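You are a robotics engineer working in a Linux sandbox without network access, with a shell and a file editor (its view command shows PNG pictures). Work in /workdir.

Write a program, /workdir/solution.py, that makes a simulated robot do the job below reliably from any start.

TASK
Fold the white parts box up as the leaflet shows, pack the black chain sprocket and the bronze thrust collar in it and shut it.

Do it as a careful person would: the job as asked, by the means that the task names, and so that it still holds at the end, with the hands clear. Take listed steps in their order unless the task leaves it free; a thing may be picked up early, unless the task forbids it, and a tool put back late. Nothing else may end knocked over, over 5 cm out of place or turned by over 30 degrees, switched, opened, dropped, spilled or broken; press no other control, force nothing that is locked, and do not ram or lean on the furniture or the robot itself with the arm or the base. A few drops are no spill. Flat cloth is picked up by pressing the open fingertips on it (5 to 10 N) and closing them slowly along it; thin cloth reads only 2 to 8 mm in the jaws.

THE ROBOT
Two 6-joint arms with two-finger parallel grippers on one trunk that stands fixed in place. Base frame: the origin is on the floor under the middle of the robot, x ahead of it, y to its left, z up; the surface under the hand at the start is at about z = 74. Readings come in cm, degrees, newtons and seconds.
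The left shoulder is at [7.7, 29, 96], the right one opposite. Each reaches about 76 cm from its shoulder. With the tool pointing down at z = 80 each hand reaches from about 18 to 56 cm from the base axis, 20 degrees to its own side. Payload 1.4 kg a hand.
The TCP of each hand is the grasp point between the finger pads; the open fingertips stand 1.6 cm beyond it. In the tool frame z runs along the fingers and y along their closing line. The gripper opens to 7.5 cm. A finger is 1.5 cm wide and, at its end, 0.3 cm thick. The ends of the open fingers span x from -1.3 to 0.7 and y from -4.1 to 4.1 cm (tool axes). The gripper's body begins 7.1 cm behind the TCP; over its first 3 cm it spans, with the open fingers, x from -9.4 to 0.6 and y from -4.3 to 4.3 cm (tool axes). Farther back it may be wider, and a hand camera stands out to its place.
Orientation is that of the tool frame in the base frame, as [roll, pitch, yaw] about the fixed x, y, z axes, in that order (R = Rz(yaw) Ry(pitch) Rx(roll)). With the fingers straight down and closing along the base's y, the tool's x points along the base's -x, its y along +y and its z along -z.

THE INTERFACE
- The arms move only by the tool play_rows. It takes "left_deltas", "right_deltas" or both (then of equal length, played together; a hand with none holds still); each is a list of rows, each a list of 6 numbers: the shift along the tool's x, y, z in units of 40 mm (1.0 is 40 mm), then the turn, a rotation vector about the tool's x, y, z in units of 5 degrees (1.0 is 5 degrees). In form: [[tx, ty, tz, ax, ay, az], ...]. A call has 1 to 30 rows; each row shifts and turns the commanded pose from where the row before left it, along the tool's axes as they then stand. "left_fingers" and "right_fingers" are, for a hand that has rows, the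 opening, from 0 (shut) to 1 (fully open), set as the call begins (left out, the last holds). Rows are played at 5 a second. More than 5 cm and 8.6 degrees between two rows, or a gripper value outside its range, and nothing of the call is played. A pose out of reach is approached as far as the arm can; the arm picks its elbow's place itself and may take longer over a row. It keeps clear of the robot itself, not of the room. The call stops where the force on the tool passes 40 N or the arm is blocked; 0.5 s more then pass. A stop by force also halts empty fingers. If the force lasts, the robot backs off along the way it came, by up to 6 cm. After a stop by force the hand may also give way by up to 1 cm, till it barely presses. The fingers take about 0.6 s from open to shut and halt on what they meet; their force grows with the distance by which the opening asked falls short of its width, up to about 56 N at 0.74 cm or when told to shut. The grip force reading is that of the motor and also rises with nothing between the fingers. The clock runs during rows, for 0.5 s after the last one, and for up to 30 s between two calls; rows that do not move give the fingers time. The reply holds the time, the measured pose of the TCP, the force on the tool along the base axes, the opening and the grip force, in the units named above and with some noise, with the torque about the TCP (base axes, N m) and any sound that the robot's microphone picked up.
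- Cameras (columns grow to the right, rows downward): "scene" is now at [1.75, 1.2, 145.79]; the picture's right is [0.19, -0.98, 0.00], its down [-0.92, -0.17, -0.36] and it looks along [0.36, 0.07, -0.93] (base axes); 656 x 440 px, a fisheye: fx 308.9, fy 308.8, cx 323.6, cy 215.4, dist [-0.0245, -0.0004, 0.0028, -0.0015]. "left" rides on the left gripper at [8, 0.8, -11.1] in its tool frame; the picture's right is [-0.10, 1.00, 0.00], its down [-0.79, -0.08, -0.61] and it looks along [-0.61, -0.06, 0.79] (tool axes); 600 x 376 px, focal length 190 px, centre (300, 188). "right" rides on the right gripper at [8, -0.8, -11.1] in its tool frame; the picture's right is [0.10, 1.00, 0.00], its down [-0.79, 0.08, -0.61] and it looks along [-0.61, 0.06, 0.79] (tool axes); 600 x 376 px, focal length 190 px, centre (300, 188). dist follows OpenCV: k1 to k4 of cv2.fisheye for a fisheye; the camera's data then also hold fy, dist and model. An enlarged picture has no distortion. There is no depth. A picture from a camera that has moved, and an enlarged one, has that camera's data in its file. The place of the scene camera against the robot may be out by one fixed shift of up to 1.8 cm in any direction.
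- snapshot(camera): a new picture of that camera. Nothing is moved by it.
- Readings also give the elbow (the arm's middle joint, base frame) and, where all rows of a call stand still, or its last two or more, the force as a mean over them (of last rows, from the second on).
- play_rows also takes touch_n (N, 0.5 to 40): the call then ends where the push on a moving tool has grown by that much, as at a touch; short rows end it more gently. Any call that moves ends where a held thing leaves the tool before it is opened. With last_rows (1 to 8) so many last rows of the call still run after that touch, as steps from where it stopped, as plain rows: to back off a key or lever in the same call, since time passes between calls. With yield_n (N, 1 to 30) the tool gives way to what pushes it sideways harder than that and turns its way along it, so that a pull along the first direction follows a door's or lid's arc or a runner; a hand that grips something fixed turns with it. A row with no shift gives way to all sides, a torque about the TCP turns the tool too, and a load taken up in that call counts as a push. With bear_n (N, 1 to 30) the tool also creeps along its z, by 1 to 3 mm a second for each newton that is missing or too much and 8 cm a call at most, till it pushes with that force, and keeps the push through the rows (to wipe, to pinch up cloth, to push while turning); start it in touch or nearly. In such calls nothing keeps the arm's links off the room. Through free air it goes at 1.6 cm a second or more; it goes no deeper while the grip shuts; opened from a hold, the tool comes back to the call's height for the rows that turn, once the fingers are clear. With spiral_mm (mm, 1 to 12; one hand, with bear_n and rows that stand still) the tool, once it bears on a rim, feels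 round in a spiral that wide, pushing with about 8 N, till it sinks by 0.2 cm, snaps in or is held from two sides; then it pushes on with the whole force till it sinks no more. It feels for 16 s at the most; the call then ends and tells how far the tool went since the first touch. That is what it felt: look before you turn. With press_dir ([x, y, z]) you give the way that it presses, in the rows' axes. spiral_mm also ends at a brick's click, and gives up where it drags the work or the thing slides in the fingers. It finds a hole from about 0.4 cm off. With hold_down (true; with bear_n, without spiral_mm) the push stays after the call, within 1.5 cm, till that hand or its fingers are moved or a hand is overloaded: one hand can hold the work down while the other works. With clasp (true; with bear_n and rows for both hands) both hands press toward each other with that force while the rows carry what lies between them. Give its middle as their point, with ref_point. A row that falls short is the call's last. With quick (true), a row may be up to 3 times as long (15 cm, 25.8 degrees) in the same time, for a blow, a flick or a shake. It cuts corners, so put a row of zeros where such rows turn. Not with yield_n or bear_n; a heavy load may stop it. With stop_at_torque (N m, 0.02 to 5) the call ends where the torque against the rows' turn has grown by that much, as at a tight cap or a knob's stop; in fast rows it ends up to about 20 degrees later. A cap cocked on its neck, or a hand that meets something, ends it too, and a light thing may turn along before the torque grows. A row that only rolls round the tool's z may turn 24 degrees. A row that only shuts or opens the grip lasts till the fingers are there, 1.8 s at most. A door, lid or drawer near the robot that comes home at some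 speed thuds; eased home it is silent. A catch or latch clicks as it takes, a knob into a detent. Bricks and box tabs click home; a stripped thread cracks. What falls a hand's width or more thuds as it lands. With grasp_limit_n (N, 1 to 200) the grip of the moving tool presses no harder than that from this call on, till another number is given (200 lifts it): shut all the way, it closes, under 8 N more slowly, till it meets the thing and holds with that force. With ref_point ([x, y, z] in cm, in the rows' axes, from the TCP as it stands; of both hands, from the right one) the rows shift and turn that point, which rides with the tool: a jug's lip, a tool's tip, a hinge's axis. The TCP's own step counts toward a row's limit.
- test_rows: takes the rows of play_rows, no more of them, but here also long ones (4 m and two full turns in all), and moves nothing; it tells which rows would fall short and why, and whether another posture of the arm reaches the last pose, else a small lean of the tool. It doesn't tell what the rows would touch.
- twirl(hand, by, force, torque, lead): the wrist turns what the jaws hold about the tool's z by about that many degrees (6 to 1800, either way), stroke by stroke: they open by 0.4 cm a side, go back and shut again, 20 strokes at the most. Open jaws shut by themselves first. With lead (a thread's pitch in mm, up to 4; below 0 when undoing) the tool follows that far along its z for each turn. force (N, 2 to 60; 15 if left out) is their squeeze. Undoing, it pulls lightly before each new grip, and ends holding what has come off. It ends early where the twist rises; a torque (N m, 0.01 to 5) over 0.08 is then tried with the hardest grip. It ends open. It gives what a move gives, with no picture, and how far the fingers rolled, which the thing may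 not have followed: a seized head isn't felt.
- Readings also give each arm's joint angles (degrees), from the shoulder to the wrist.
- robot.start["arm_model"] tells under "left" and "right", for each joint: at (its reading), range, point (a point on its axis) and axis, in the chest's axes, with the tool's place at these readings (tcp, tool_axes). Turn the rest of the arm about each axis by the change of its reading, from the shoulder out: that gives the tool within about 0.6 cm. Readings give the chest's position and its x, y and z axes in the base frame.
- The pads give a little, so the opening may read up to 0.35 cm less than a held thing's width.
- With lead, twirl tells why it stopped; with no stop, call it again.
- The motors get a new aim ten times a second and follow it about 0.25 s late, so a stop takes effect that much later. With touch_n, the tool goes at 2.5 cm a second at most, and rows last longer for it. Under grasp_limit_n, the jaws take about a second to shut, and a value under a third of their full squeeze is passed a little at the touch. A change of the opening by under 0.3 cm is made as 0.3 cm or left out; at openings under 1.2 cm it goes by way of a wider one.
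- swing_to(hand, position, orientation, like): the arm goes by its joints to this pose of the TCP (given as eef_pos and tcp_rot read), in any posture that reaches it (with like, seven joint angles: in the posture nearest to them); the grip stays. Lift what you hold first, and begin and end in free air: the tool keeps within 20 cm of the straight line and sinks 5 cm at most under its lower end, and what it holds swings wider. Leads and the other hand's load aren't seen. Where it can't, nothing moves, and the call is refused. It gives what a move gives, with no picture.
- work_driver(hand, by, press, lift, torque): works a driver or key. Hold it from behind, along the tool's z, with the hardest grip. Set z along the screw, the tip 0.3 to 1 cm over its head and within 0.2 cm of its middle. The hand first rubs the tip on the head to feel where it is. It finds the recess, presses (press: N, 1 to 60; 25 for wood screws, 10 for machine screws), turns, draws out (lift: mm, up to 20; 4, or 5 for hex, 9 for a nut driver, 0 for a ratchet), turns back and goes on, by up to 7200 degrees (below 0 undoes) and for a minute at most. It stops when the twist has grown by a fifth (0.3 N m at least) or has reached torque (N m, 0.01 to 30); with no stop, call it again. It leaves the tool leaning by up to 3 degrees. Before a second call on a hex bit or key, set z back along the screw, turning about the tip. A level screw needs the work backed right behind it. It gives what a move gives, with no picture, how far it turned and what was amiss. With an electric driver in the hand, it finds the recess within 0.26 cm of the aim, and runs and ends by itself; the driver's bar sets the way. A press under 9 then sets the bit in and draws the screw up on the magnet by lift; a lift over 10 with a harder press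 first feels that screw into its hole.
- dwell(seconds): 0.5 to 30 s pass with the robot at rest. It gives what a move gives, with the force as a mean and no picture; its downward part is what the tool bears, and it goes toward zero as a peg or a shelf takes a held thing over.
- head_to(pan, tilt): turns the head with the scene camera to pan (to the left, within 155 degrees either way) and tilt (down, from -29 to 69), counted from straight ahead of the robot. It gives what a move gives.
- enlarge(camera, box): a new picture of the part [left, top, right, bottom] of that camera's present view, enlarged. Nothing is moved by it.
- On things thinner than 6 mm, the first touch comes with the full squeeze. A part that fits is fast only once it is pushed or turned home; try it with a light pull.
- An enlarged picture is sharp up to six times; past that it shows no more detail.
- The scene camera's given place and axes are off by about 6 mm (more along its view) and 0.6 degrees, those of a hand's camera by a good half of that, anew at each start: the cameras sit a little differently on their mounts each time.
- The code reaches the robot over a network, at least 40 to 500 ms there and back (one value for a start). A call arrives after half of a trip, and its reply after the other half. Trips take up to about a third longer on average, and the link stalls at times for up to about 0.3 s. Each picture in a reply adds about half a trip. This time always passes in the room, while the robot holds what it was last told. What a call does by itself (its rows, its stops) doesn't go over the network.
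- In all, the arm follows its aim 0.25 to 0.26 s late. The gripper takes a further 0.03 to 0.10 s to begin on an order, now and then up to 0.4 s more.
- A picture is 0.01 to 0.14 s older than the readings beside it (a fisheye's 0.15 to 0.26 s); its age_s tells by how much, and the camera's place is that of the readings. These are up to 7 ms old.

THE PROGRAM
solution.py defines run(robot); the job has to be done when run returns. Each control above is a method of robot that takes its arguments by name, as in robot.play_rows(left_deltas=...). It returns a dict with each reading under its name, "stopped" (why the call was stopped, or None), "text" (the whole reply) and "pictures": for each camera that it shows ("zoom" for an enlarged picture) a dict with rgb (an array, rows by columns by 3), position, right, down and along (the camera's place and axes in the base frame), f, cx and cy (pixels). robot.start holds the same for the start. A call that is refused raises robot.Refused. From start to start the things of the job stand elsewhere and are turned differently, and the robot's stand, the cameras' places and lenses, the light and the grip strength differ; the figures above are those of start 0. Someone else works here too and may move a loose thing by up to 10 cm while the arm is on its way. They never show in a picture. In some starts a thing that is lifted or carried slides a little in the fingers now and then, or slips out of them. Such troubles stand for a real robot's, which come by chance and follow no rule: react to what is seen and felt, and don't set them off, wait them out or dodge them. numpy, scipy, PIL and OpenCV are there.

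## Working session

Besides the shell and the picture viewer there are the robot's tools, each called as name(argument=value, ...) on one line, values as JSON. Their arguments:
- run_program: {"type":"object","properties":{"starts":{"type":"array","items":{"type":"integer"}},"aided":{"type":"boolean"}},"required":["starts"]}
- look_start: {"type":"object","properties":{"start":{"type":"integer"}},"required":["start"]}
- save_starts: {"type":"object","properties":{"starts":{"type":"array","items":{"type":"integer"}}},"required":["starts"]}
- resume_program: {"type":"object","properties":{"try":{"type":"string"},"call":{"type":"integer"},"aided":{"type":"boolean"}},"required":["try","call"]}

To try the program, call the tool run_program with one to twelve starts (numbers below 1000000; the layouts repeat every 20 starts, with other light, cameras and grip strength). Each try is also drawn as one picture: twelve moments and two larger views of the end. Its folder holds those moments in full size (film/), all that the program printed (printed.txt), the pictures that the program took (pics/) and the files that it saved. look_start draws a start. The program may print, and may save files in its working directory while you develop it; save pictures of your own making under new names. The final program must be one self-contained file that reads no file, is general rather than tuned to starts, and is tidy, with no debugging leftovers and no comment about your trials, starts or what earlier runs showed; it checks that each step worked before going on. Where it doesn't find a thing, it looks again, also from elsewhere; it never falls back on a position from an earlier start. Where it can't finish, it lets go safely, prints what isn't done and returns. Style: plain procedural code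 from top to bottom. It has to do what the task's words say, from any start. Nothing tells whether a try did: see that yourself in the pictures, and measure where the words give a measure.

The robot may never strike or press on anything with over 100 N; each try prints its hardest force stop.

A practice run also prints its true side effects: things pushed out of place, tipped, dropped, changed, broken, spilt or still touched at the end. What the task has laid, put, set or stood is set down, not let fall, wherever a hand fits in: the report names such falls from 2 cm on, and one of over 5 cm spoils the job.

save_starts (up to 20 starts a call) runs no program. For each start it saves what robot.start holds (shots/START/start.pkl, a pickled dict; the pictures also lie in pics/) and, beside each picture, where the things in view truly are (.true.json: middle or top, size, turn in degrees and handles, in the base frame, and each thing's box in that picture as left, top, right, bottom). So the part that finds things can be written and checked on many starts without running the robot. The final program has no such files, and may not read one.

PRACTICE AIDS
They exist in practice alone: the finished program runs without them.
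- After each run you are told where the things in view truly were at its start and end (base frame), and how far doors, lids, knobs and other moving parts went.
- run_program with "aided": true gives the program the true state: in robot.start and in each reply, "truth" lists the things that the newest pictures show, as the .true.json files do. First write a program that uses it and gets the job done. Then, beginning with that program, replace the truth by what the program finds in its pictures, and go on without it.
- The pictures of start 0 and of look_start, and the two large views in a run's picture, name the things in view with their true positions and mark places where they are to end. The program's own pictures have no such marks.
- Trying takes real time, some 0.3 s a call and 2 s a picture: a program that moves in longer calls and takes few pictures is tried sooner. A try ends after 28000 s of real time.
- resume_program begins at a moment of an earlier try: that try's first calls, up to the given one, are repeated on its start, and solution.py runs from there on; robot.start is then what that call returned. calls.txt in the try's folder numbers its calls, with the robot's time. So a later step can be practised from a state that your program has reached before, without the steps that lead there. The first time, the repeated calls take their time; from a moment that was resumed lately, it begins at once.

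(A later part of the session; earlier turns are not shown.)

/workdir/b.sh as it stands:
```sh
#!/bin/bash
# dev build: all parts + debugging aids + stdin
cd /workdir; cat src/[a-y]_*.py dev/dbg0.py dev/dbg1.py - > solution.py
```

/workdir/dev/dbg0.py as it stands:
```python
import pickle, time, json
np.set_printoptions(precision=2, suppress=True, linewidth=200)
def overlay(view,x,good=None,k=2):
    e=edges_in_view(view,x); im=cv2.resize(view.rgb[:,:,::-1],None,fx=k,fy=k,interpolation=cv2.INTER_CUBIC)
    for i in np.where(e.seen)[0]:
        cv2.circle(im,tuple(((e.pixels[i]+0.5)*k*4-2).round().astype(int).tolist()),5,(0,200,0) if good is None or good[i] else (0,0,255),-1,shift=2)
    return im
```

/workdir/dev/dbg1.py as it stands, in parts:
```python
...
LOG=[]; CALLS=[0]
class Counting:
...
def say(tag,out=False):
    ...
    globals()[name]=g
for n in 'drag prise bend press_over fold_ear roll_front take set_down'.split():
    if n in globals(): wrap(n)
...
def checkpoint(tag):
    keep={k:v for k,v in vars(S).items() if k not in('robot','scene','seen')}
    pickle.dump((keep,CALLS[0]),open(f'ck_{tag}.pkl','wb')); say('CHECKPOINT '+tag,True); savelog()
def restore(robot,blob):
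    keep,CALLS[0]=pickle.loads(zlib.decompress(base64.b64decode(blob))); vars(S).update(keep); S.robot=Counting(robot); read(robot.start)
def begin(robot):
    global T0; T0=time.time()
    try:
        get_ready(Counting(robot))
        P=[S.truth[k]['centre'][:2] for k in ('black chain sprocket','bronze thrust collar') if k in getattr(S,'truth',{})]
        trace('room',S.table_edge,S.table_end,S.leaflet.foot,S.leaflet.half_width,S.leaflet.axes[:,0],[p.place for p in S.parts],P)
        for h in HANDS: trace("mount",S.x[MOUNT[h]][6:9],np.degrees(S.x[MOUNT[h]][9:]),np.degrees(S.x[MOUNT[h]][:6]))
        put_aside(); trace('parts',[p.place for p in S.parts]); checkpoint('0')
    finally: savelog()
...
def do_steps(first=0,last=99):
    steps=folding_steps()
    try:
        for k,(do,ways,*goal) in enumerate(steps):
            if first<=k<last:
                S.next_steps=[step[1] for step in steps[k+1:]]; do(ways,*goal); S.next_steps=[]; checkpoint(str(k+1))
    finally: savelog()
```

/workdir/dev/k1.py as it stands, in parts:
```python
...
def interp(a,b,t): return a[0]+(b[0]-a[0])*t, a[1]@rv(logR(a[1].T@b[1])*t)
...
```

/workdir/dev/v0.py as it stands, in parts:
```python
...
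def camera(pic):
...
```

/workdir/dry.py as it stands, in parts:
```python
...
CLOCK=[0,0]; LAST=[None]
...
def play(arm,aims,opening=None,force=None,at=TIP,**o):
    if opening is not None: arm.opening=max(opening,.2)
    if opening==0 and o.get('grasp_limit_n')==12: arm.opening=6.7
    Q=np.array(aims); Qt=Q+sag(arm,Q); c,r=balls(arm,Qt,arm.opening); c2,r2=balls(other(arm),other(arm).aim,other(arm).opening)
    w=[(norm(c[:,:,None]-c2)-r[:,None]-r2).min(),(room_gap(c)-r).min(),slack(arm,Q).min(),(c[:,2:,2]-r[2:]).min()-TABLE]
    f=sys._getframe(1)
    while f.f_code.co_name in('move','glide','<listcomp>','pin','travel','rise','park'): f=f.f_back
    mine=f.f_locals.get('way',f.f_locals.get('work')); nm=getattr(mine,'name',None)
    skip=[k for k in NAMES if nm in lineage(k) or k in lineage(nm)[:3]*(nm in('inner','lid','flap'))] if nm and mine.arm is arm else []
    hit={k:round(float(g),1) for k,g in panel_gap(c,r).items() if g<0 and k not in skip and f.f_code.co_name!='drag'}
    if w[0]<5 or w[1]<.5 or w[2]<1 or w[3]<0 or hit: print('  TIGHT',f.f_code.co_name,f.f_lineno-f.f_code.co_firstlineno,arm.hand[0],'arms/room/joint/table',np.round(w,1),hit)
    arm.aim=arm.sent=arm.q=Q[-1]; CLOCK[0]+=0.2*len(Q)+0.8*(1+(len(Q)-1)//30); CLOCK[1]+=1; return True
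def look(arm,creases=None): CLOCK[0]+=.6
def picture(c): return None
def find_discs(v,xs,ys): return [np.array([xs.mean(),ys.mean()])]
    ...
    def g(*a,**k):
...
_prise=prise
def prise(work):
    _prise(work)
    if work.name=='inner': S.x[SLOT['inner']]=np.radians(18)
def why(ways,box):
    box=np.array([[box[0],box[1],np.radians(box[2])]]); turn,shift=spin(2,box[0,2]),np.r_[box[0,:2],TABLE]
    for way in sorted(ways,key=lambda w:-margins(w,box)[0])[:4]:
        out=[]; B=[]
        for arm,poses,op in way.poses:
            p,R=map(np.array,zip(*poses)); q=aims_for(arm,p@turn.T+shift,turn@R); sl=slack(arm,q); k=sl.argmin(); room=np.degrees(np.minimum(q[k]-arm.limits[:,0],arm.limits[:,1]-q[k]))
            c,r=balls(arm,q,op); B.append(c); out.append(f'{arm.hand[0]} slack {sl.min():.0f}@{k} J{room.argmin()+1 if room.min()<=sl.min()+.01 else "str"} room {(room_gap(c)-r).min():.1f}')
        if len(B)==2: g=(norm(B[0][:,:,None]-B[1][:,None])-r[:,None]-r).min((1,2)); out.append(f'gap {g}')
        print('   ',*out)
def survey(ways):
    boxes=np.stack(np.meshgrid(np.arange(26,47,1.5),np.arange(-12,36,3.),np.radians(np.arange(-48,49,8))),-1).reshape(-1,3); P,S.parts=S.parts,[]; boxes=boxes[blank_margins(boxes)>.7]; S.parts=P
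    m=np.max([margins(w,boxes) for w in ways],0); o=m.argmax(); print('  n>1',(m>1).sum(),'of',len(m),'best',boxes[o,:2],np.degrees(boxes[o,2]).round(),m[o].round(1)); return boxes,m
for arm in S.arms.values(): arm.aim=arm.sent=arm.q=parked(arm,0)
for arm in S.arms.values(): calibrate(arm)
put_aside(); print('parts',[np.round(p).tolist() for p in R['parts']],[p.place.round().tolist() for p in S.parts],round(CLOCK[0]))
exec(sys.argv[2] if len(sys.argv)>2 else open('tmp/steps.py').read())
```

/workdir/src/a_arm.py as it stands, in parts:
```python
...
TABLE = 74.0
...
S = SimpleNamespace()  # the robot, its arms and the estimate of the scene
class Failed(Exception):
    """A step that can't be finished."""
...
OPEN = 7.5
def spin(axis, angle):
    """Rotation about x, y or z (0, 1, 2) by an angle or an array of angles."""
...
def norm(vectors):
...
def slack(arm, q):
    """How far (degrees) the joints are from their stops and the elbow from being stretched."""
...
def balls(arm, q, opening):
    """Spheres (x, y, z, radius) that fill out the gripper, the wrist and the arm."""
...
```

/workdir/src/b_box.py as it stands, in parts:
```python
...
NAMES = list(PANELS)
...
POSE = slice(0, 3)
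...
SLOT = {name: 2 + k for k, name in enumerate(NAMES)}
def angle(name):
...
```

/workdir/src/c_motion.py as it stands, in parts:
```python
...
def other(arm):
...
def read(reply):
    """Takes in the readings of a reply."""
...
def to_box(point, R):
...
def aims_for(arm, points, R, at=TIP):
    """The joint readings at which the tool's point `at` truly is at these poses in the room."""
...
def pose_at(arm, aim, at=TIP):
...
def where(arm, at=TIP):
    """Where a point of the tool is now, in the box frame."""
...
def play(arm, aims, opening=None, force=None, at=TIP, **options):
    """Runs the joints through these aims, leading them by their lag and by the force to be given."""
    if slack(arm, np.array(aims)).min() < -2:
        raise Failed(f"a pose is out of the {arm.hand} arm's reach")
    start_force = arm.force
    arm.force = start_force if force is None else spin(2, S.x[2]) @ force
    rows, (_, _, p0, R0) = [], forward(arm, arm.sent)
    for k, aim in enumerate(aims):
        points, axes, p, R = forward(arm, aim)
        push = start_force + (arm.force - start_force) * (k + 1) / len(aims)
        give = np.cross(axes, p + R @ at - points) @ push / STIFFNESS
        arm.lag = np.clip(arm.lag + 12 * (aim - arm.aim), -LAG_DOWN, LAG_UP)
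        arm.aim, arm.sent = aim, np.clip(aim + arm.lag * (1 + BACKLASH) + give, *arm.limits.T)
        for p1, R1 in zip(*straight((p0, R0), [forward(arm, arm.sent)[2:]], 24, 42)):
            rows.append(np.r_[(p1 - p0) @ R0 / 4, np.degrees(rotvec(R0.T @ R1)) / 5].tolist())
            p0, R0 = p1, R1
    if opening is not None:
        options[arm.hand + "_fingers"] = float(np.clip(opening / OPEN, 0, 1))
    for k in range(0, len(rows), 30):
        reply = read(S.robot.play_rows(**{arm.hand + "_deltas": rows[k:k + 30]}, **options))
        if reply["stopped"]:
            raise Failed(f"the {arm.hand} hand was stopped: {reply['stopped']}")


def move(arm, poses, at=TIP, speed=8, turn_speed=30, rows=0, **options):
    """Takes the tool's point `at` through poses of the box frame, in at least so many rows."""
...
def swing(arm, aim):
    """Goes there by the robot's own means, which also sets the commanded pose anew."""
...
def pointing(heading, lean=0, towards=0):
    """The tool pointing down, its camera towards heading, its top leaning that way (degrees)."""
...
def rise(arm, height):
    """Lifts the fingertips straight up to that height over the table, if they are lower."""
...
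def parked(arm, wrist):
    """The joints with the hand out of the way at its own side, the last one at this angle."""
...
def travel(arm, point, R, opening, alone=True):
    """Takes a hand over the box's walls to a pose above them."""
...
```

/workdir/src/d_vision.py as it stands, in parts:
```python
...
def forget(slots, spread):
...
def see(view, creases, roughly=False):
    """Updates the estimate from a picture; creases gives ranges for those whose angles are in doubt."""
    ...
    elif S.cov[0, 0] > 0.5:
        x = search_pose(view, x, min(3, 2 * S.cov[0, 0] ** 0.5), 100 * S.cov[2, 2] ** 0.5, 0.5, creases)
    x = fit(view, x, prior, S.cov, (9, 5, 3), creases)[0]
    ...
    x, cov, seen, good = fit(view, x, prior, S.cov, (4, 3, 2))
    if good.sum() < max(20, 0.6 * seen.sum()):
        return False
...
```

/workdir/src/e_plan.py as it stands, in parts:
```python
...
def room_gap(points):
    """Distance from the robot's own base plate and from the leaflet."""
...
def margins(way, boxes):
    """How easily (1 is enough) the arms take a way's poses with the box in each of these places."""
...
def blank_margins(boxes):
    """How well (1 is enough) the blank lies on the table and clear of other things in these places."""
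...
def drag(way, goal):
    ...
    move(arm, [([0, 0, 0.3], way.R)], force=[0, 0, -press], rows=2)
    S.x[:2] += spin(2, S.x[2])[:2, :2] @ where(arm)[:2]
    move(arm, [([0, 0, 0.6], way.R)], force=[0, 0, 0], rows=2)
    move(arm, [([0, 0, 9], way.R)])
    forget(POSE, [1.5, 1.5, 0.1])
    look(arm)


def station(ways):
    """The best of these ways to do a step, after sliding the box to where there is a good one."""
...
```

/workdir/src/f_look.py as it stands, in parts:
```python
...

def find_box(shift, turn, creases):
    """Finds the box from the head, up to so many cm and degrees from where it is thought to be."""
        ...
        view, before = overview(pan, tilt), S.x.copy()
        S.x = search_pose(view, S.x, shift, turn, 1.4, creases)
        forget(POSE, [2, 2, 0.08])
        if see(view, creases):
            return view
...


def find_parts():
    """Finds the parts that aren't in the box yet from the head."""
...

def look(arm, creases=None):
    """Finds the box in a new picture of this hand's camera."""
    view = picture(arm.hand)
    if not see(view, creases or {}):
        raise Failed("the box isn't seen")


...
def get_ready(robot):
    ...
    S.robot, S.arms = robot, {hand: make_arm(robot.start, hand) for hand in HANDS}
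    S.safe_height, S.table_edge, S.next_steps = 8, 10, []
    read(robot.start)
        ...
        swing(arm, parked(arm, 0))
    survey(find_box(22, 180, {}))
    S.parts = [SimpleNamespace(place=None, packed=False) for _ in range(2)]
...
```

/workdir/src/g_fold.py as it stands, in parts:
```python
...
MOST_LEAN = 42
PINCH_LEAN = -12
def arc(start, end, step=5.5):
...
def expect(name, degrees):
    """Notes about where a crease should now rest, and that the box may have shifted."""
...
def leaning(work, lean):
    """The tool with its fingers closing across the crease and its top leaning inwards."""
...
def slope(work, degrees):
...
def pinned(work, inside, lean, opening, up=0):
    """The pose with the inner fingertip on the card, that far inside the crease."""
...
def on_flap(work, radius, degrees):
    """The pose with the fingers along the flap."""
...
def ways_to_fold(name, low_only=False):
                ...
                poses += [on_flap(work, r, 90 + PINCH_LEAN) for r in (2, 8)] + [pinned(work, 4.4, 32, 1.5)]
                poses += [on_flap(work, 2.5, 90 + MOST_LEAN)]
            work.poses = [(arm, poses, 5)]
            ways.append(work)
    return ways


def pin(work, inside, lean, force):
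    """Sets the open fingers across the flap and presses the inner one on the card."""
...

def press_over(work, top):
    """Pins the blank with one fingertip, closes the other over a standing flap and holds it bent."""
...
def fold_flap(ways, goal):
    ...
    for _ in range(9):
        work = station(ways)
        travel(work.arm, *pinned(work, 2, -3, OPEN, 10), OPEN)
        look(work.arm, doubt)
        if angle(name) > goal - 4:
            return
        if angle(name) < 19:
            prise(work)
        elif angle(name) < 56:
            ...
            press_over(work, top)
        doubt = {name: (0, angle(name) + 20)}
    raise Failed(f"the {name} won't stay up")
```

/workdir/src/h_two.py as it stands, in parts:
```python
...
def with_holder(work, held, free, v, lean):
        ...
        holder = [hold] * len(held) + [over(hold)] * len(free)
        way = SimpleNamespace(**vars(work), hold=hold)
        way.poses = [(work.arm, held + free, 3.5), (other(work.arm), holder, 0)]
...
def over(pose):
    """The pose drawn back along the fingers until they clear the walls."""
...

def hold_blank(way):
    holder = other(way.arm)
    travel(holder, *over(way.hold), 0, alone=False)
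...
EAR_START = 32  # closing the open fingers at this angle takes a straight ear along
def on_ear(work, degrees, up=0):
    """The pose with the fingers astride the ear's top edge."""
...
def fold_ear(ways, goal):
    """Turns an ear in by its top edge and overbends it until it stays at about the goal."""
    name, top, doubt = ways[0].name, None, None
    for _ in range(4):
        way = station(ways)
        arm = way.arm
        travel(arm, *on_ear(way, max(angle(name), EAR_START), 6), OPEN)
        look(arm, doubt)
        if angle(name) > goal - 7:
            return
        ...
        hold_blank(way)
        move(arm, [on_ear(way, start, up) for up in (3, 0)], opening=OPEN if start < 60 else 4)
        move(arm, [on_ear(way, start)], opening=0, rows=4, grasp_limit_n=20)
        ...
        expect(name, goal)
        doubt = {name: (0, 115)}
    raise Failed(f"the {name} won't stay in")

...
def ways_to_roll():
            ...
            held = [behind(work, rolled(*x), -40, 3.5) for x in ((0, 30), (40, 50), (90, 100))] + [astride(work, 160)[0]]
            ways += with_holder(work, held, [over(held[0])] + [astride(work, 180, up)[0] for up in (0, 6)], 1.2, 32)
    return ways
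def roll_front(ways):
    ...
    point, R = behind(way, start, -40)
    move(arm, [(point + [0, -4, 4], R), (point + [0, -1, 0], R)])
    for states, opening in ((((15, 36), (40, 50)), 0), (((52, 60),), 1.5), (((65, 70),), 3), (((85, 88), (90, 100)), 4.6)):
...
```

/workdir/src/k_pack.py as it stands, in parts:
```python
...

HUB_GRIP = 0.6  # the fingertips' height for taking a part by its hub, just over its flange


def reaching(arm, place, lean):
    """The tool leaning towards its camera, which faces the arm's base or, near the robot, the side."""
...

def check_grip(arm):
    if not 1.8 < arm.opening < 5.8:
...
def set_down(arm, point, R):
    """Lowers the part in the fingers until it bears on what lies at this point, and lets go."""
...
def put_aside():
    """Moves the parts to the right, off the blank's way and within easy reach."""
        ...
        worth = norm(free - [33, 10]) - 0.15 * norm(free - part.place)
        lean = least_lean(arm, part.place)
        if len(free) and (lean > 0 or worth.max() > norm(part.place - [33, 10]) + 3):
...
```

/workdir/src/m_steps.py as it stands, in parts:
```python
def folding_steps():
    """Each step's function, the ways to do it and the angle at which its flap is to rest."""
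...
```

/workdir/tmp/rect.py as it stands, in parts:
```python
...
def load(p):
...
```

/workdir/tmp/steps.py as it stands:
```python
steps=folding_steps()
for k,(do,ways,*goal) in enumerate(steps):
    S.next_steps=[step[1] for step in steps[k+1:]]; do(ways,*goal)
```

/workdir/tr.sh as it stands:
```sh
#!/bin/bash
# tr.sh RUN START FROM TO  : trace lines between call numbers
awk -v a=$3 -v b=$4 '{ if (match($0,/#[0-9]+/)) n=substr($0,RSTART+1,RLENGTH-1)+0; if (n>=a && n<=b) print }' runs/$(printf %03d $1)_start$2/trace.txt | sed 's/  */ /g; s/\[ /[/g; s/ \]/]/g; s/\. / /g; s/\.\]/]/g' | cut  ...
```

```bash
cd /workdir; ./tr.sh 37 18 50 60 130; cat > tmp/v2.py <<'EOF'
import sys,json,pickle,glob,time
src=''.join(open(f).read() for f in sorted(glob.glob('src/[a-y]_*.py'))); exec(compile(src,'SRC','exec')); exec(open('dev/dbg0.py').read())
S.arms,LOG,S.table_edge=pickle.load(open(glob.glob(f'runs/{int(sys.argv[1]):03d}_start{sys.argv[2]}/log.pkl')[0],'rb')); ims=[]
for k in map(int,sys.argv[3].split(',')):
    v,x0,c0,cr,xt,ro=LOG[k]; S.x,S.cov=x0.copy(),c0.copy(); ok=see(v,cr,ro); d=S.x-xt
    print(k,ok,S.good.sum() if ok else 0,round(S.share,2) if ok else 0,'start',(x0-xt)[:2].round(1),np.degrees((x0-xt)[2]).round(1),'end',d[:2].round(1),np.degrees(d[2]).round(1),{n:(round(angle(n)),round(np.degrees(xt[SLOT[n]]))) for n in NAMES[1:] if abs(d[SLOT[n]])>.05})
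    ims.append(overlay(v,S.x,S.good if ok else None,1))
H=max(i.shape[0] for i in ims); ims=[cv2.copyMakeBorder(i[:,:600],0,H-i.shape[0],0,0,0) for i in ims]; ims+=[ims[0]*0]*(len(ims)%2)
cv2.imwrite('tmp/a.png',np.vstack([np.hstack(ims[i:i+2]) for i in range(0,len(ims),2)]))
EOF
python3 tmp/v2.py 37 18 9,10,11,20
```

```text
#50 travel:9 l [-0 0 9] d [0.2 -0.1 -0.3] F [-0 -1 2] op 7.50 g 0 B[28.8, 29.9, 74.1],-160,0
 look 9 #51 l ok=True 49/1.00 dpose [0.4 0.2] -0.5 {} 0.1s B[28.8, 29.9, 74.1],-160,0
#52 drag:5 l [-0 0 1.2] d [0.2 0 -0.2] F [-0 -1 2] op 7.50 g 0 B[28.8, 29.9, 74.1],-160,0
#53 drag:6 l [-0 0 0.3] d [0.2 -0 0.1] F [2 -0 16] op 7.47 g 0 B[28.8, 29.9, 74.1],-160,0
#54 drag:10 l [-0 0 0.3] d [-0.1 0.6 0.1] F [4 -7 8] op 7.50 g 0 B[34.8, 22.8, 74.1],-161,0
#55 drag:11 l [-0 0 0.3] d [-0 0.7 0.1] F [-1 -2 10] op 7.49 g 0 B[34.8, 22.8, 74.1],-161,0
#56 drag:13 l [-0 0 0.6] d [0.2 0.1 -0.1] F [2 -3 1] op 7.50 g 0 B[34.8, 22.8, 74.2],-161,0
#57 drag:14 l [-0 0 9] d [0.2 0.1 -0] F [1 -1 -2] op 7.50 g 0 B[34.8, 22.8, 74.2],-161,0
 look 10 #58 l ok=True 50/0.65 dpose [1 -2.7] 0.3 {} 0.2s B[34.8, 22.8, 74.2],-161,0
== 103 #58 drag [36.5 21 -2.8] B[34.8, 22.8, 74.2],-161,0
#59 travel:9 l [-0 -15.6 10.1] d [-0.1 0 0] F [-5 0 -1] op 7.50 g 0 B[34.8, 22.8, 74.2],-161,0
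 look 11 #60 l ok=False 0/0.00 dpose [1 -2.7] 0.3 {} 0.1s B[34.8, 22.8, 74.2],-161,0
VISION RESET
9 True 49 1.0 start [0.4 0.2] -0.5 end [0.4 0.2] -0.5 {}
10 True 50 0.65 start [ 1.9 -2.4] 0.5 end [ 1.  -2.7] 0.3 {}
11 False 0 0 start [ 1.  -2.7] 0.3 end [ 1.  -2.7] 0.3 {}
20 True 36 0.63 start [0.1 0.1] -0.2 end [0.2 0.2] -0.1 {('side', 1): (68, 24)}
```

```bash
cd /workdir; python3 - <<'EOF'
s=open('src/g_fold.py').read()
i=s.index("def prise"); j=s.index("def press_over")
s=s[:i]+'''def prise(work):
    """Pins the blank with one fingertip and levers a low flap up by its edge with the other."""
    arm, start = work.arm, angle(work.name)
    reach = work.length * np.cos(np.radians(start))
    inside, lean = OPEN - 0.55 - reach, np.interp(start, [0, 15], [-5, -1])
    pin(work, inside, lean, 23)
    move(arm, [pinned(work, inside, lean, OPEN - 0.55)], rows=4, opening=0, grasp_limit_n=10)
    gap = max(arm.opening, work.length + 0.5)
    inside = gap - reach
    move(arm, [pinned(work, inside, 4, gap - 0.1)], turn_speed=5)
    move(arm, [pinned(work, inside, x, gap - x / 60) for x in arc(4, MOST_LEAN)], force=[0, 0, -19])
    move(arm, [pinned(work, inside, 36, OPEN)], opening=OPEN, force=[0, 0, -4], rows=3)
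    move(arm, [pinned(work, inside, 15, OPEN, 4)], force=[0, 0, 0])
    expect(work.name, 25)


def round_edge(work, degrees):
    """The pose with the fingers round the edge of a flap at this angle, their opening and their depth."""
    R, edge = leaning(work, PINCH_LEAN), on_flap(work, work.length, degrees)[0]
    depth = np.clip(edge[2] - 1, 1, 2.3)
    gap = depth * np.tan(np.radians(90 + PINCH_LEAN - degrees)) + 0.4
    return (edge + depth * R[:, 2] - slope(work, PINCH_LEAN) * gap / 2, R), gap + 2, depth


def bend(work):
    """Pinches a raised flap by its edge and bends it well over."""
    (tips, R), opening, depth = round_edge(work, angle(work.name))
    arm, radius = work.arm, work.length - depth
    move(arm, [(tips - (depth + 2) * R[:, 2], R), (tips, R)], opening=opening)
    move(arm, [(tips, R)], opening=0, rows=4, grasp_limit_n=20)
    move(arm, [on_flap(work, radius, x) for x in arc(90 + PINCH_LEAN, 90 + MOST_LEAN)],
         force=[0, 0, -4], opening=0, grasp_limit_n=45)
    move(arm, [on_flap(work, radius, x) for x in arc(90 + MOST_LEAN, 90 + PINCH_LEAN)], force=[0, 0, 0])
    move(arm, [on_flap(work, radius, 90 + PINCH_LEAN)], opening=4, rows=2)
    move(arm, [on_flap(work, work.length + 1, 90 + PINCH_LEAN)])
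    expect(work.name, 68)


'''+s[j:]
s=s.replace("""                poses += [on_flap(work, 2.5, 90 + MOST_LEAN)]
            work.poses = [(arm, poses, 5)]
""","""                poses += [on_flap(work, 2.5, 90 + MOST_LEAN), round_edge(work, 22)[0]]
            work.poses, work.ready = [(arm, poses, 6)], poses[1]
""")
s=s.replace("""        work = station(ways)
        travel(work.arm, *pinned(work, 2, -3, OPEN, 10), OPEN)
        look(work.arm, doubt)
""","""        work = arrive(ways, doubt)
""")
open('src/g_fold.py','w').write(s)

s=open('src/h_two.py').read()
s=s.replace("""        way = SimpleNamespace(**vars(work), hold=hold)""","""        way = SimpleNamespace(**vars(work), hold=hold, ready=free[0])""")
s=s.replace("""        way = station(ways)
        arm = way.arm
        travel(arm, *on_ear(way, max(angle(name), EAR_START), 6), OPEN)
        look(arm, doubt)
""","""        way = arrive(ways, doubt)
        arm = way.arm
""")
s=s.replace("""    way = station(ways)
    arm = way.arm
    travel(arm, [0, -14, 10], leaning(way, -15), 0)
    look(arm)
""","""    way = arrive(ways)
    arm = way.arm
""")
s=s.replace("""held, [over(held[0])] + [astride""","""held, [([0, -14, 10], leaning(work, -15)), over(held[0])] + [astride""")
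s=s.replace("    move(arm, [(point + [0, -4, 4], R), (point + [0, -1, 0], R)])","    move(arm, [(point + [0, -4, 4], R), (point + [0, -1.5, 0], R)], opening=0)")
s=s.replace("for up in (3, 0)], opening=OPEN if","for up in (6, 3, 0)], opening=OPEN if")
open('src/h_two.py','w').write(s)

s=open('src/e_plan.py').read()
s=s.replace("forget(POSE, [1.5, 1.5, 0.1])","forget(POSE, [2.2, 2.2, 0.1])")
s=s.replace("""    S.x[:2] += spin(2, S.x[2])[:2, :2] @ where(arm)[:2]
""","""    S.x[:2] += spin(2, S.x[2])[:2, :2] @ where(arm)[:2] - shift[:2] / max(norm(shift), 3)
""")
s+='''

def arrive(ways, creases=None):
    """The way to do a step, with its hand over its place and the box seen from there."""
    for _ in range(3):
        way = station(ways)
        travel(way.arm, *way.ready, OPEN)
        look(way.arm, creases)
        if margins(way, S.x[None, POSE])[0] > 0.45:
            return way
    raise Failed("the box doesn't stay within reach")
'''
open('src/e_plan.py','w').write(s)

s=open('src/d_vision.py').read()
s=s.replace("min(3, 2 * S.cov[0, 0] ** 0.5)","min(5, 2 * S.cov[0, 0] ** 0.5)").replace("max(20, 0.6 * seen.sum())","max(20, 0.72 * seen.sum())")
open('src/d_vision.py','w').write(s)

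s=open('src/c_motion.py').read()
s=s.replace("""        if reply["stopped"]:
            raise Failed(f"the {arm.hand} hand was stopped: {reply['stopped']}")
""","""        if reply["stopped"] or "out of reach" in reply["text"]:
            arm.sent = arm.aim = arm.q
            raise Failed(f"the {arm.hand} hand stopped short: {reply['stopped'] or 'out of reach'}")
""")
open('src/c_motion.py','w').write(s)

s=open('src/k_pack.py').read()
i=s.index("def reaching"); j=s.index("def check_grip")
s=s[:i]+'''def grips(arm, places):
    """The least leaning way to hold a part that suits all these places: a tool orientation for each."""
    points = np.array([[[*place, TABLE + height] for place in places] for height in (HUB_GRIP, 9)])
    back = [np.degrees(np.arctan2(*(arm.base[:2] - place)[::-1])) for place in places]
    for lean in range(0, 46, 5):
        for turn in (0, 20, -20, 45, -45):
            R = np.array([pointing(x + turn, lean, x + turn) for x in back])
            q = aims_for(arm, points, np.stack([R, R]))
            centres, radii = balls(arm, q, OPEN)
            if slack(arm, q).min() > 5 and (room_gap(centres) - radii).min() > 2:
                return R
    raise Failed("a part is out of reach")


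def take(arm, part, R):
    """Looks at a part from near by, takes it by its hub and lifts it a little."""
    travel(arm, *to_box(np.r_[part.place, TABLE + 9], R), OPEN)
    for height in (6, HUB_GRIP):
        places = find_discs(picture(arm.hand), *(part.place[:, None] + np.arange(-9, 9, 0.2)))
        places = [place for place in places if norm(place - part.place) < 4]
        if not places:
            raise Failed("a part isn't where it was")
        part.place = places[0]
        point, turn = to_box(np.r_[part.place, TABLE + height], R)
        move(arm, [(np.r_[point[:2], max(height, 3)], turn), (point, turn)], speed=6)
    miss = where(arm) - point
    move(arm, [(point - miss * (norm(miss) > 0.3), turn)], opening=0, rows=5, grasp_limit_n=45)
    move(arm, [(point + [0, 0, 1.5], turn)], speed=5)
    check_grip(arm)


'''+s[j:]
i=s.index("        lean = least_lean")
s=s[:i]+'''        upright = grips(arm, [part.place])[0, 2, 2] < -0.999
        if len(free) and not (upright and norm(part.place - [33, 10]) > worth.max() - 3):
            spot = free[worth.argmax()]
            start, end = grips(arm, [part.place, spot])
            take(arm, part, start)
            move(arm, [to_box(np.r_[part.place, TABLE + 2.7], start), to_box(np.r_[spot, TABLE + 2.7], end)], speed=12)
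            set_down(arm, *to_box(np.r_[spot, TABLE], end))
            part.place = spot
'''
s=s.replace("HUB_GRIP = 0.6","HUB_GRIP = 0.5")
open('src/k_pack.py','w').write(s)
EOF
cat > src/n_main.py <<'EOF'


def let_go():
    """Eases both hands off whatever they touch and parks them."""
    for arm in sorted(S.arms.values(), key=lambda arm: arm.force[2], reverse=True):
        point, R = pose_at(arm, arm.aim)
        if point[2] < TABLE + S.safe_height - 0.5:
            try:
                move(arm, [to_box(point, R)], opening=max(arm.opening + 1, 3), force=[0, 0, 0], rows=3)
                move(arm, [to_box(point - R[:, 2] * min(4, TABLE + S.safe_height - point[2]), R)])
                rise(arm, S.safe_height + 1)
            except Failed as trouble:
                print(trouble)
        swing(arm, parked(arm, 0))


def attempt(step, *arguments):
    """Does a step; where it goes wrong, lets go, finds everything anew and tries again."""
    for tries_left in (3, 2, 1, 0):
        try:
            return step(*arguments)
        except Failed as trouble:
            if not tries_left:
                raise
            print(f"{trouble}; trying again")
            let_go()
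            find_box(12, 30, S.doubt)
            find_parts()
EOF
python3 - <<'EOF'
import re
s=open('/workdir/src/f_look.py').read()
s=s.replace("S.safe_height, S.table_edge, S.next_steps = 8, 10, []","S.safe_height, S.table_edge, S.next_steps, S.doubt = 8, 10, [], {}")
s=s.replace('''def look(arm, creases=None):
    """Finds the box in a new picture of this hand's camera."""
    view = picture(arm.hand)
    if not see(view, creases or {}):
        raise Failed("the box isn't seen")
''','''def look(arm):
    """Finds the box and the angles of the creases in doubt in a new picture of this hand's camera."""
    if not see(picture(arm.hand), S.doubt):
        raise Failed("the box isn't seen")
    S.doubt = {}
''').replace("def find_box(shift, turn, creases):","def find_box(shift, turn):").replace("1.4, creases)","1.4, S.doubt)").replace("if see(view, creases):","if see(view, S.doubt):").replace("find_box(22, 180, {})","find_box(22, 180)")
open('/workdir/src/f_look.py','w').write(s)
s=open('/workdir/src/n_main.py').read().replace("find_box(12, 30, S.doubt)","find_box(12, 30)"); open('/workdir/src/n_main.py','w').write(s)
s=open('/workdir/src/e_plan.py').read()
s=s.replace("def arrive(ways, creases=None):","def arrive(ways):").replace("look(way.arm, creases)","look(way.arm)")
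s=s.replace('''    for _ in range(3):
        way = station(ways)
''','''    for _ in range(3):
        last = S.way if S.doubt and any(way is S.way for way in ways) else None
        S.way = way = last or station(ways)
''')
open('/workdir/src/e_plan.py','w').write(s)
s=open('/workdir/src/g_fold.py').read()
s=s.replace("name, top, doubt = ways[0].name, None, None","name, top = ways[0].name, None").replace("arrive(ways, doubt)","arrive(ways)")
s=s.replace("""        if angle(name) < 19:
""","""        S.doubt = {name: (0, 120)}
        if angle(name) < 19:
""").replace("""        doubt = {name: (0, angle(name) + 20)}
""","""        S.doubt = {name: (0, angle(name) + 20)}
""")
open('/workdir/src/g_fold.py','w').write(s)
s=open('/workdir/src/h_two.py').read()
s=s.replace("name, top, doubt = ways[0].name, None, None","name, top = ways[0].name, None").replace("arrive(ways, doubt)","arrive(ways)")
s=s.replace("""        doubt = {name: (0, 115)}
""","").replace("""        hold_blank(way)
        move(arm, [on_ear""","""        S.doubt = {name: (0, 115)}
        hold_blank(way)
        move(arm, [on_ear""")
open('/workdir/src/h_two.py','w').write(s)
s=open('/workdir/dev/dbg1.py').read()
s=s.replace("put_aside(); trace","attempt(put_aside); trace").replace("do(ways,*goal); S.next_steps=[]","attempt(do,ways,*goal); S.next_steps=[]")
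s=s.replace("'drag prise bend press_over fold_ear roll_front take set_down'","'drag prise bend press_over fold_ear roll_front let_go'")
s=s.replace("if k not in('robot','scene','seen')}","if k not in('robot','scene','seen','way')}").replace("S.robot=Counting(robot); read(robot.start)\ndef begin","S.robot=Counting(robot); S.way=None; read(robot.start)\ndef begin")
open('/workdir/dev/dbg1.py','w').write(s)
s=open('/workdir/dry.py').read()
s=s.replace("def look(arm,creases=None): CLOCK[0]+=.6","def look(arm): CLOCK[0]+=.6; S.doubt={}\nS.doubt={}; S.way=None")
s=s.replace("if w[0]<5 or w[1]<.5 or","if w[0]<5 or w[1]<.7 or")
open('/workdir/dry.py','w').write(s)
s=open('/workdir/src/f_look.py').read()
s=s.replace("S.next_steps, S.doubt = 8, 10, [], {}","S.next_steps, S.doubt, S.way = 8, 10, [], {}, None")
open('/workdir/src/f_look.py','w').write(s)
EOF
for n in 0 3 6 8 14 18; do echo == $n; python3 dry.py $n 2>&1 | grep -v "TIGHT \(prise\|hold\).*{(" | grep "parts\|drag\|TIGHT\|rror\|Failed\|flap flap" | grep -v "roll_front 1[2-5].*ear" | cut -c1-150; done
```

```text
== 0
parts [[40.0, -21.0], [62.0, -8.0]] [[50.0, -33.0], [40.0, -33.0]] 69
  drag l to [38.1 23. ] 6.0
  drag l to [35.1 -8. ] 6.0
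  drag l to [35. 14.] 6.0
  drag l to [36.  14.7] -2.0
664s 276 fold_flap flap l cpu 0.1
== 3
parts [[25.0, -1.0], [42.0, -21.0]] [[50.0, -33.0], [40.0, -33.0]] 70
  drag l to [37.2 14.3] 9.0
  drag l to [32.2 -8. ] 1.0
  drag l to [32. 17.] 1.0
  drag l to [34.5 12.9] -7.0
669s 279 fold_flap flap l cpu 0.2
== 6
parts [[34.0, -25.0], [52.0, -18.0]] [[50.0, -33.0], [40.0, -33.0]] 69
  drag l to [32.8  8.5] 0.0
  drag l to [35.8 11.3] 16.0
  drag l to [32.2 -8. ] 0.0
  drag l to [32. 17.] 0.0
  drag l to [35.5 17.8] 0.0
678s 286 fold_flap flap l cpu 0.1
== 8
    put_aside(); print('parts',[np.round(p).tolist() for p in R['parts']],[p.place.round().tolist() for p in S.parts],round(CLOCK[0]))
Failed: a part is out of reach
== 14
    put_aside(); print('parts',[np.round(p).tolist() for p in R['parts']],[p.place.round().tolist() for p in S.parts],round(CLOCK[0]))
Failed: a part is out of reach
== 18
parts [[38.0, -9.0], [51.0, -7.0]] [[50.0, -29.0], [40.0, -29.0]] 68
  drag l to [37.3 21.7] -160.0
  drag l to [35.2 10. ] -184.0
  drag l to [41.6  6.5] -200.0
  drag l to [42.2  6.2] -200.0
646s 274 fold_flap flap r cpu 0.1
```

```bash
cd /workdir; python3 - <<'EOF'
s=open('src/k_pack.py').read()
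s=s.replace("for turn in (0, 20, -20, 45, -45):","for turn in (0, 20, -20, 45, -45, 70, -70):").replace(".min() > 2:",".min() > 1.6:")
open('src/k_pack.py','w').write(s)
s=open('src/f_look.py').read()
s=s.replace("""        if see(view, S.doubt):
            return view
""","""        if see(view, S.doubt):
            S.doubt, S.way = {name: (angle(name) - 15, angle(name) + 15) for name in S.doubt}, None
            return view
""")
open('src/f_look.py','w').write(s)
EOF
for n in 8 14; do python3 dry.py $n pass 2>&1 | tail -2; done
cat > tmp/sv.py <<'EOF'
for k,(do,ways,*g) in enumerate(folding_steps()):
    boxes=np.stack(np.meshgrid(np.arange(26,47,1.),np.arange(-15,36,3.),np.radians([-16,0,16]),indexing='ij'),-1); B=boxes.reshape(-1,3)
    m=np.minimum(np.max([margins(w,B) for w in ways],0),blank_margins(B)+1.5).reshape(boxes.shape[:3])
    print(ways[0].name,(m>1).sum(),'| yaw0, by y=-15..33:',' '.join('%d-%d'%(26+np.nonzero(c)[0].min(),26+np.nonzero(c)[0].max()) if c.any() else '.' for c in (m[:,:,1]>1).T))
    nm=ways[0].name; S.x[SLOT[nm]]=np.radians(g[0] if g else 90)
    if not g: S.x[[SLOT['front'],SLOT['top']]]=np.pi/2
EOF
python3 dry.py 3 "$(cat tmp/sv.py)"
```

```text
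parts [[55.0, -3.0], [25.0, -20.0]] [[50.0, -28.0], [29.0, -28.0]] 70
parts [[24.0, -15.0], [48.0, -5.0]] [[50.0, -32.0], [40.0, -32.0]] 71
parts [[25.0, -1.0], [42.0, -21.0]] [[50.0, -33.0], [40.0, -33.0]] 70
inner 449 | yaw0, by y=-15..33: 29-29 29-31 29-46 29-46 29-43 29-40 29-36 29-31 29-35 29-38 29-41 29-43 29-45 29-46 29-46 29-46 29-46
('side', 1) 287 | yaw0, by y=-15..33: 29-29 29-32 29-35 29-33 29-31 . 29-31 29-33 29-35 29-39 29-40 29-40 29-41 29-41 29-41 29-41 29-41
('side', -1) 93 | yaw0, by y=-15..33: . . . . . . . . . . 37-37 37-39 37-39 37-40 37-40 37-39 37-40
('ear', -1, -1) 271 | yaw0, by y=-15..33: . 30-32 30-46 30-46 30-46 30-46 30-46 31-46 31-46 30-42 32-38 . . . . . .
('ear', 1, -1) 176 | yaw0, by y=-15..33: . 30-32 30-44 30-44 30-42 30-41 30-39 31-38 31-35 30-33 30-30 . . . . . .
('ear', -1, 1) 450 | yaw0, by y=-15..33: . 31-32 31-46 31-46 31-46 31-46 31-46 31-46 31-46 31-46 31-46 31-46 31-46 31-46 31-44 31-42 31-38
('ear', 1, 1) 417 | yaw0, by y=-15..33: . 31-32 31-35 31-38 31-39 31-41 31-42 31-44 31-44 31-45 31-46 31-46 31-46 31-46 31-44 31-42 28-38
inner 168 | yaw0, by y=-15..33: . 31-32 31-31 . 31-46 31-46 31-46 31-44 31-42 31-39 31-36 31-33 . . . . .
('wing', 1) 425 | yaw0, by y=-15..33: 28-34 28-35 28-40 28-41 28-41 28-41 28-41 29-41 29-41 28-41 28-41 28-41 28-41 28-40 28-36 28-34 28-33
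('wing', -1) 118 | yaw0, by y=-15..33: . . 36-36 36-36 36-39 36-39 36-39 36-39 36-39 36-39 36-39 36-39 36-37 36-36 . . .
flap 523 | yaw0, by y=-15..33: 29-34 29-38 29-42 29-45 29-46 29-46 29-46 29-46 29-46 29-46 29-46 29-46 29-46 29-44 29-41 29-39 29-36
```

```bash
cd /workdir; python3 - <<'EOF'
s=open('dev/dbg1.py').read()
s=s.replace("say('CHECKPOINT '+tag,True)","say('CHECKPOINT '+tag)")
s+='''
def finish(body):
    try: body()
    except Failed as e: print('FAILED',e)
    say('end',True); print('real',round(time.time()-T0))
T0=time.time()
'''
open('dev/dbg1.py','w').write(s)
EOF
./b.sh <<'EOF'
def run(robot):
    finish(lambda:(begin(robot),do_steps(0,99)))
EOF
python3 -c "import solution"
```

```text
(no output)
```

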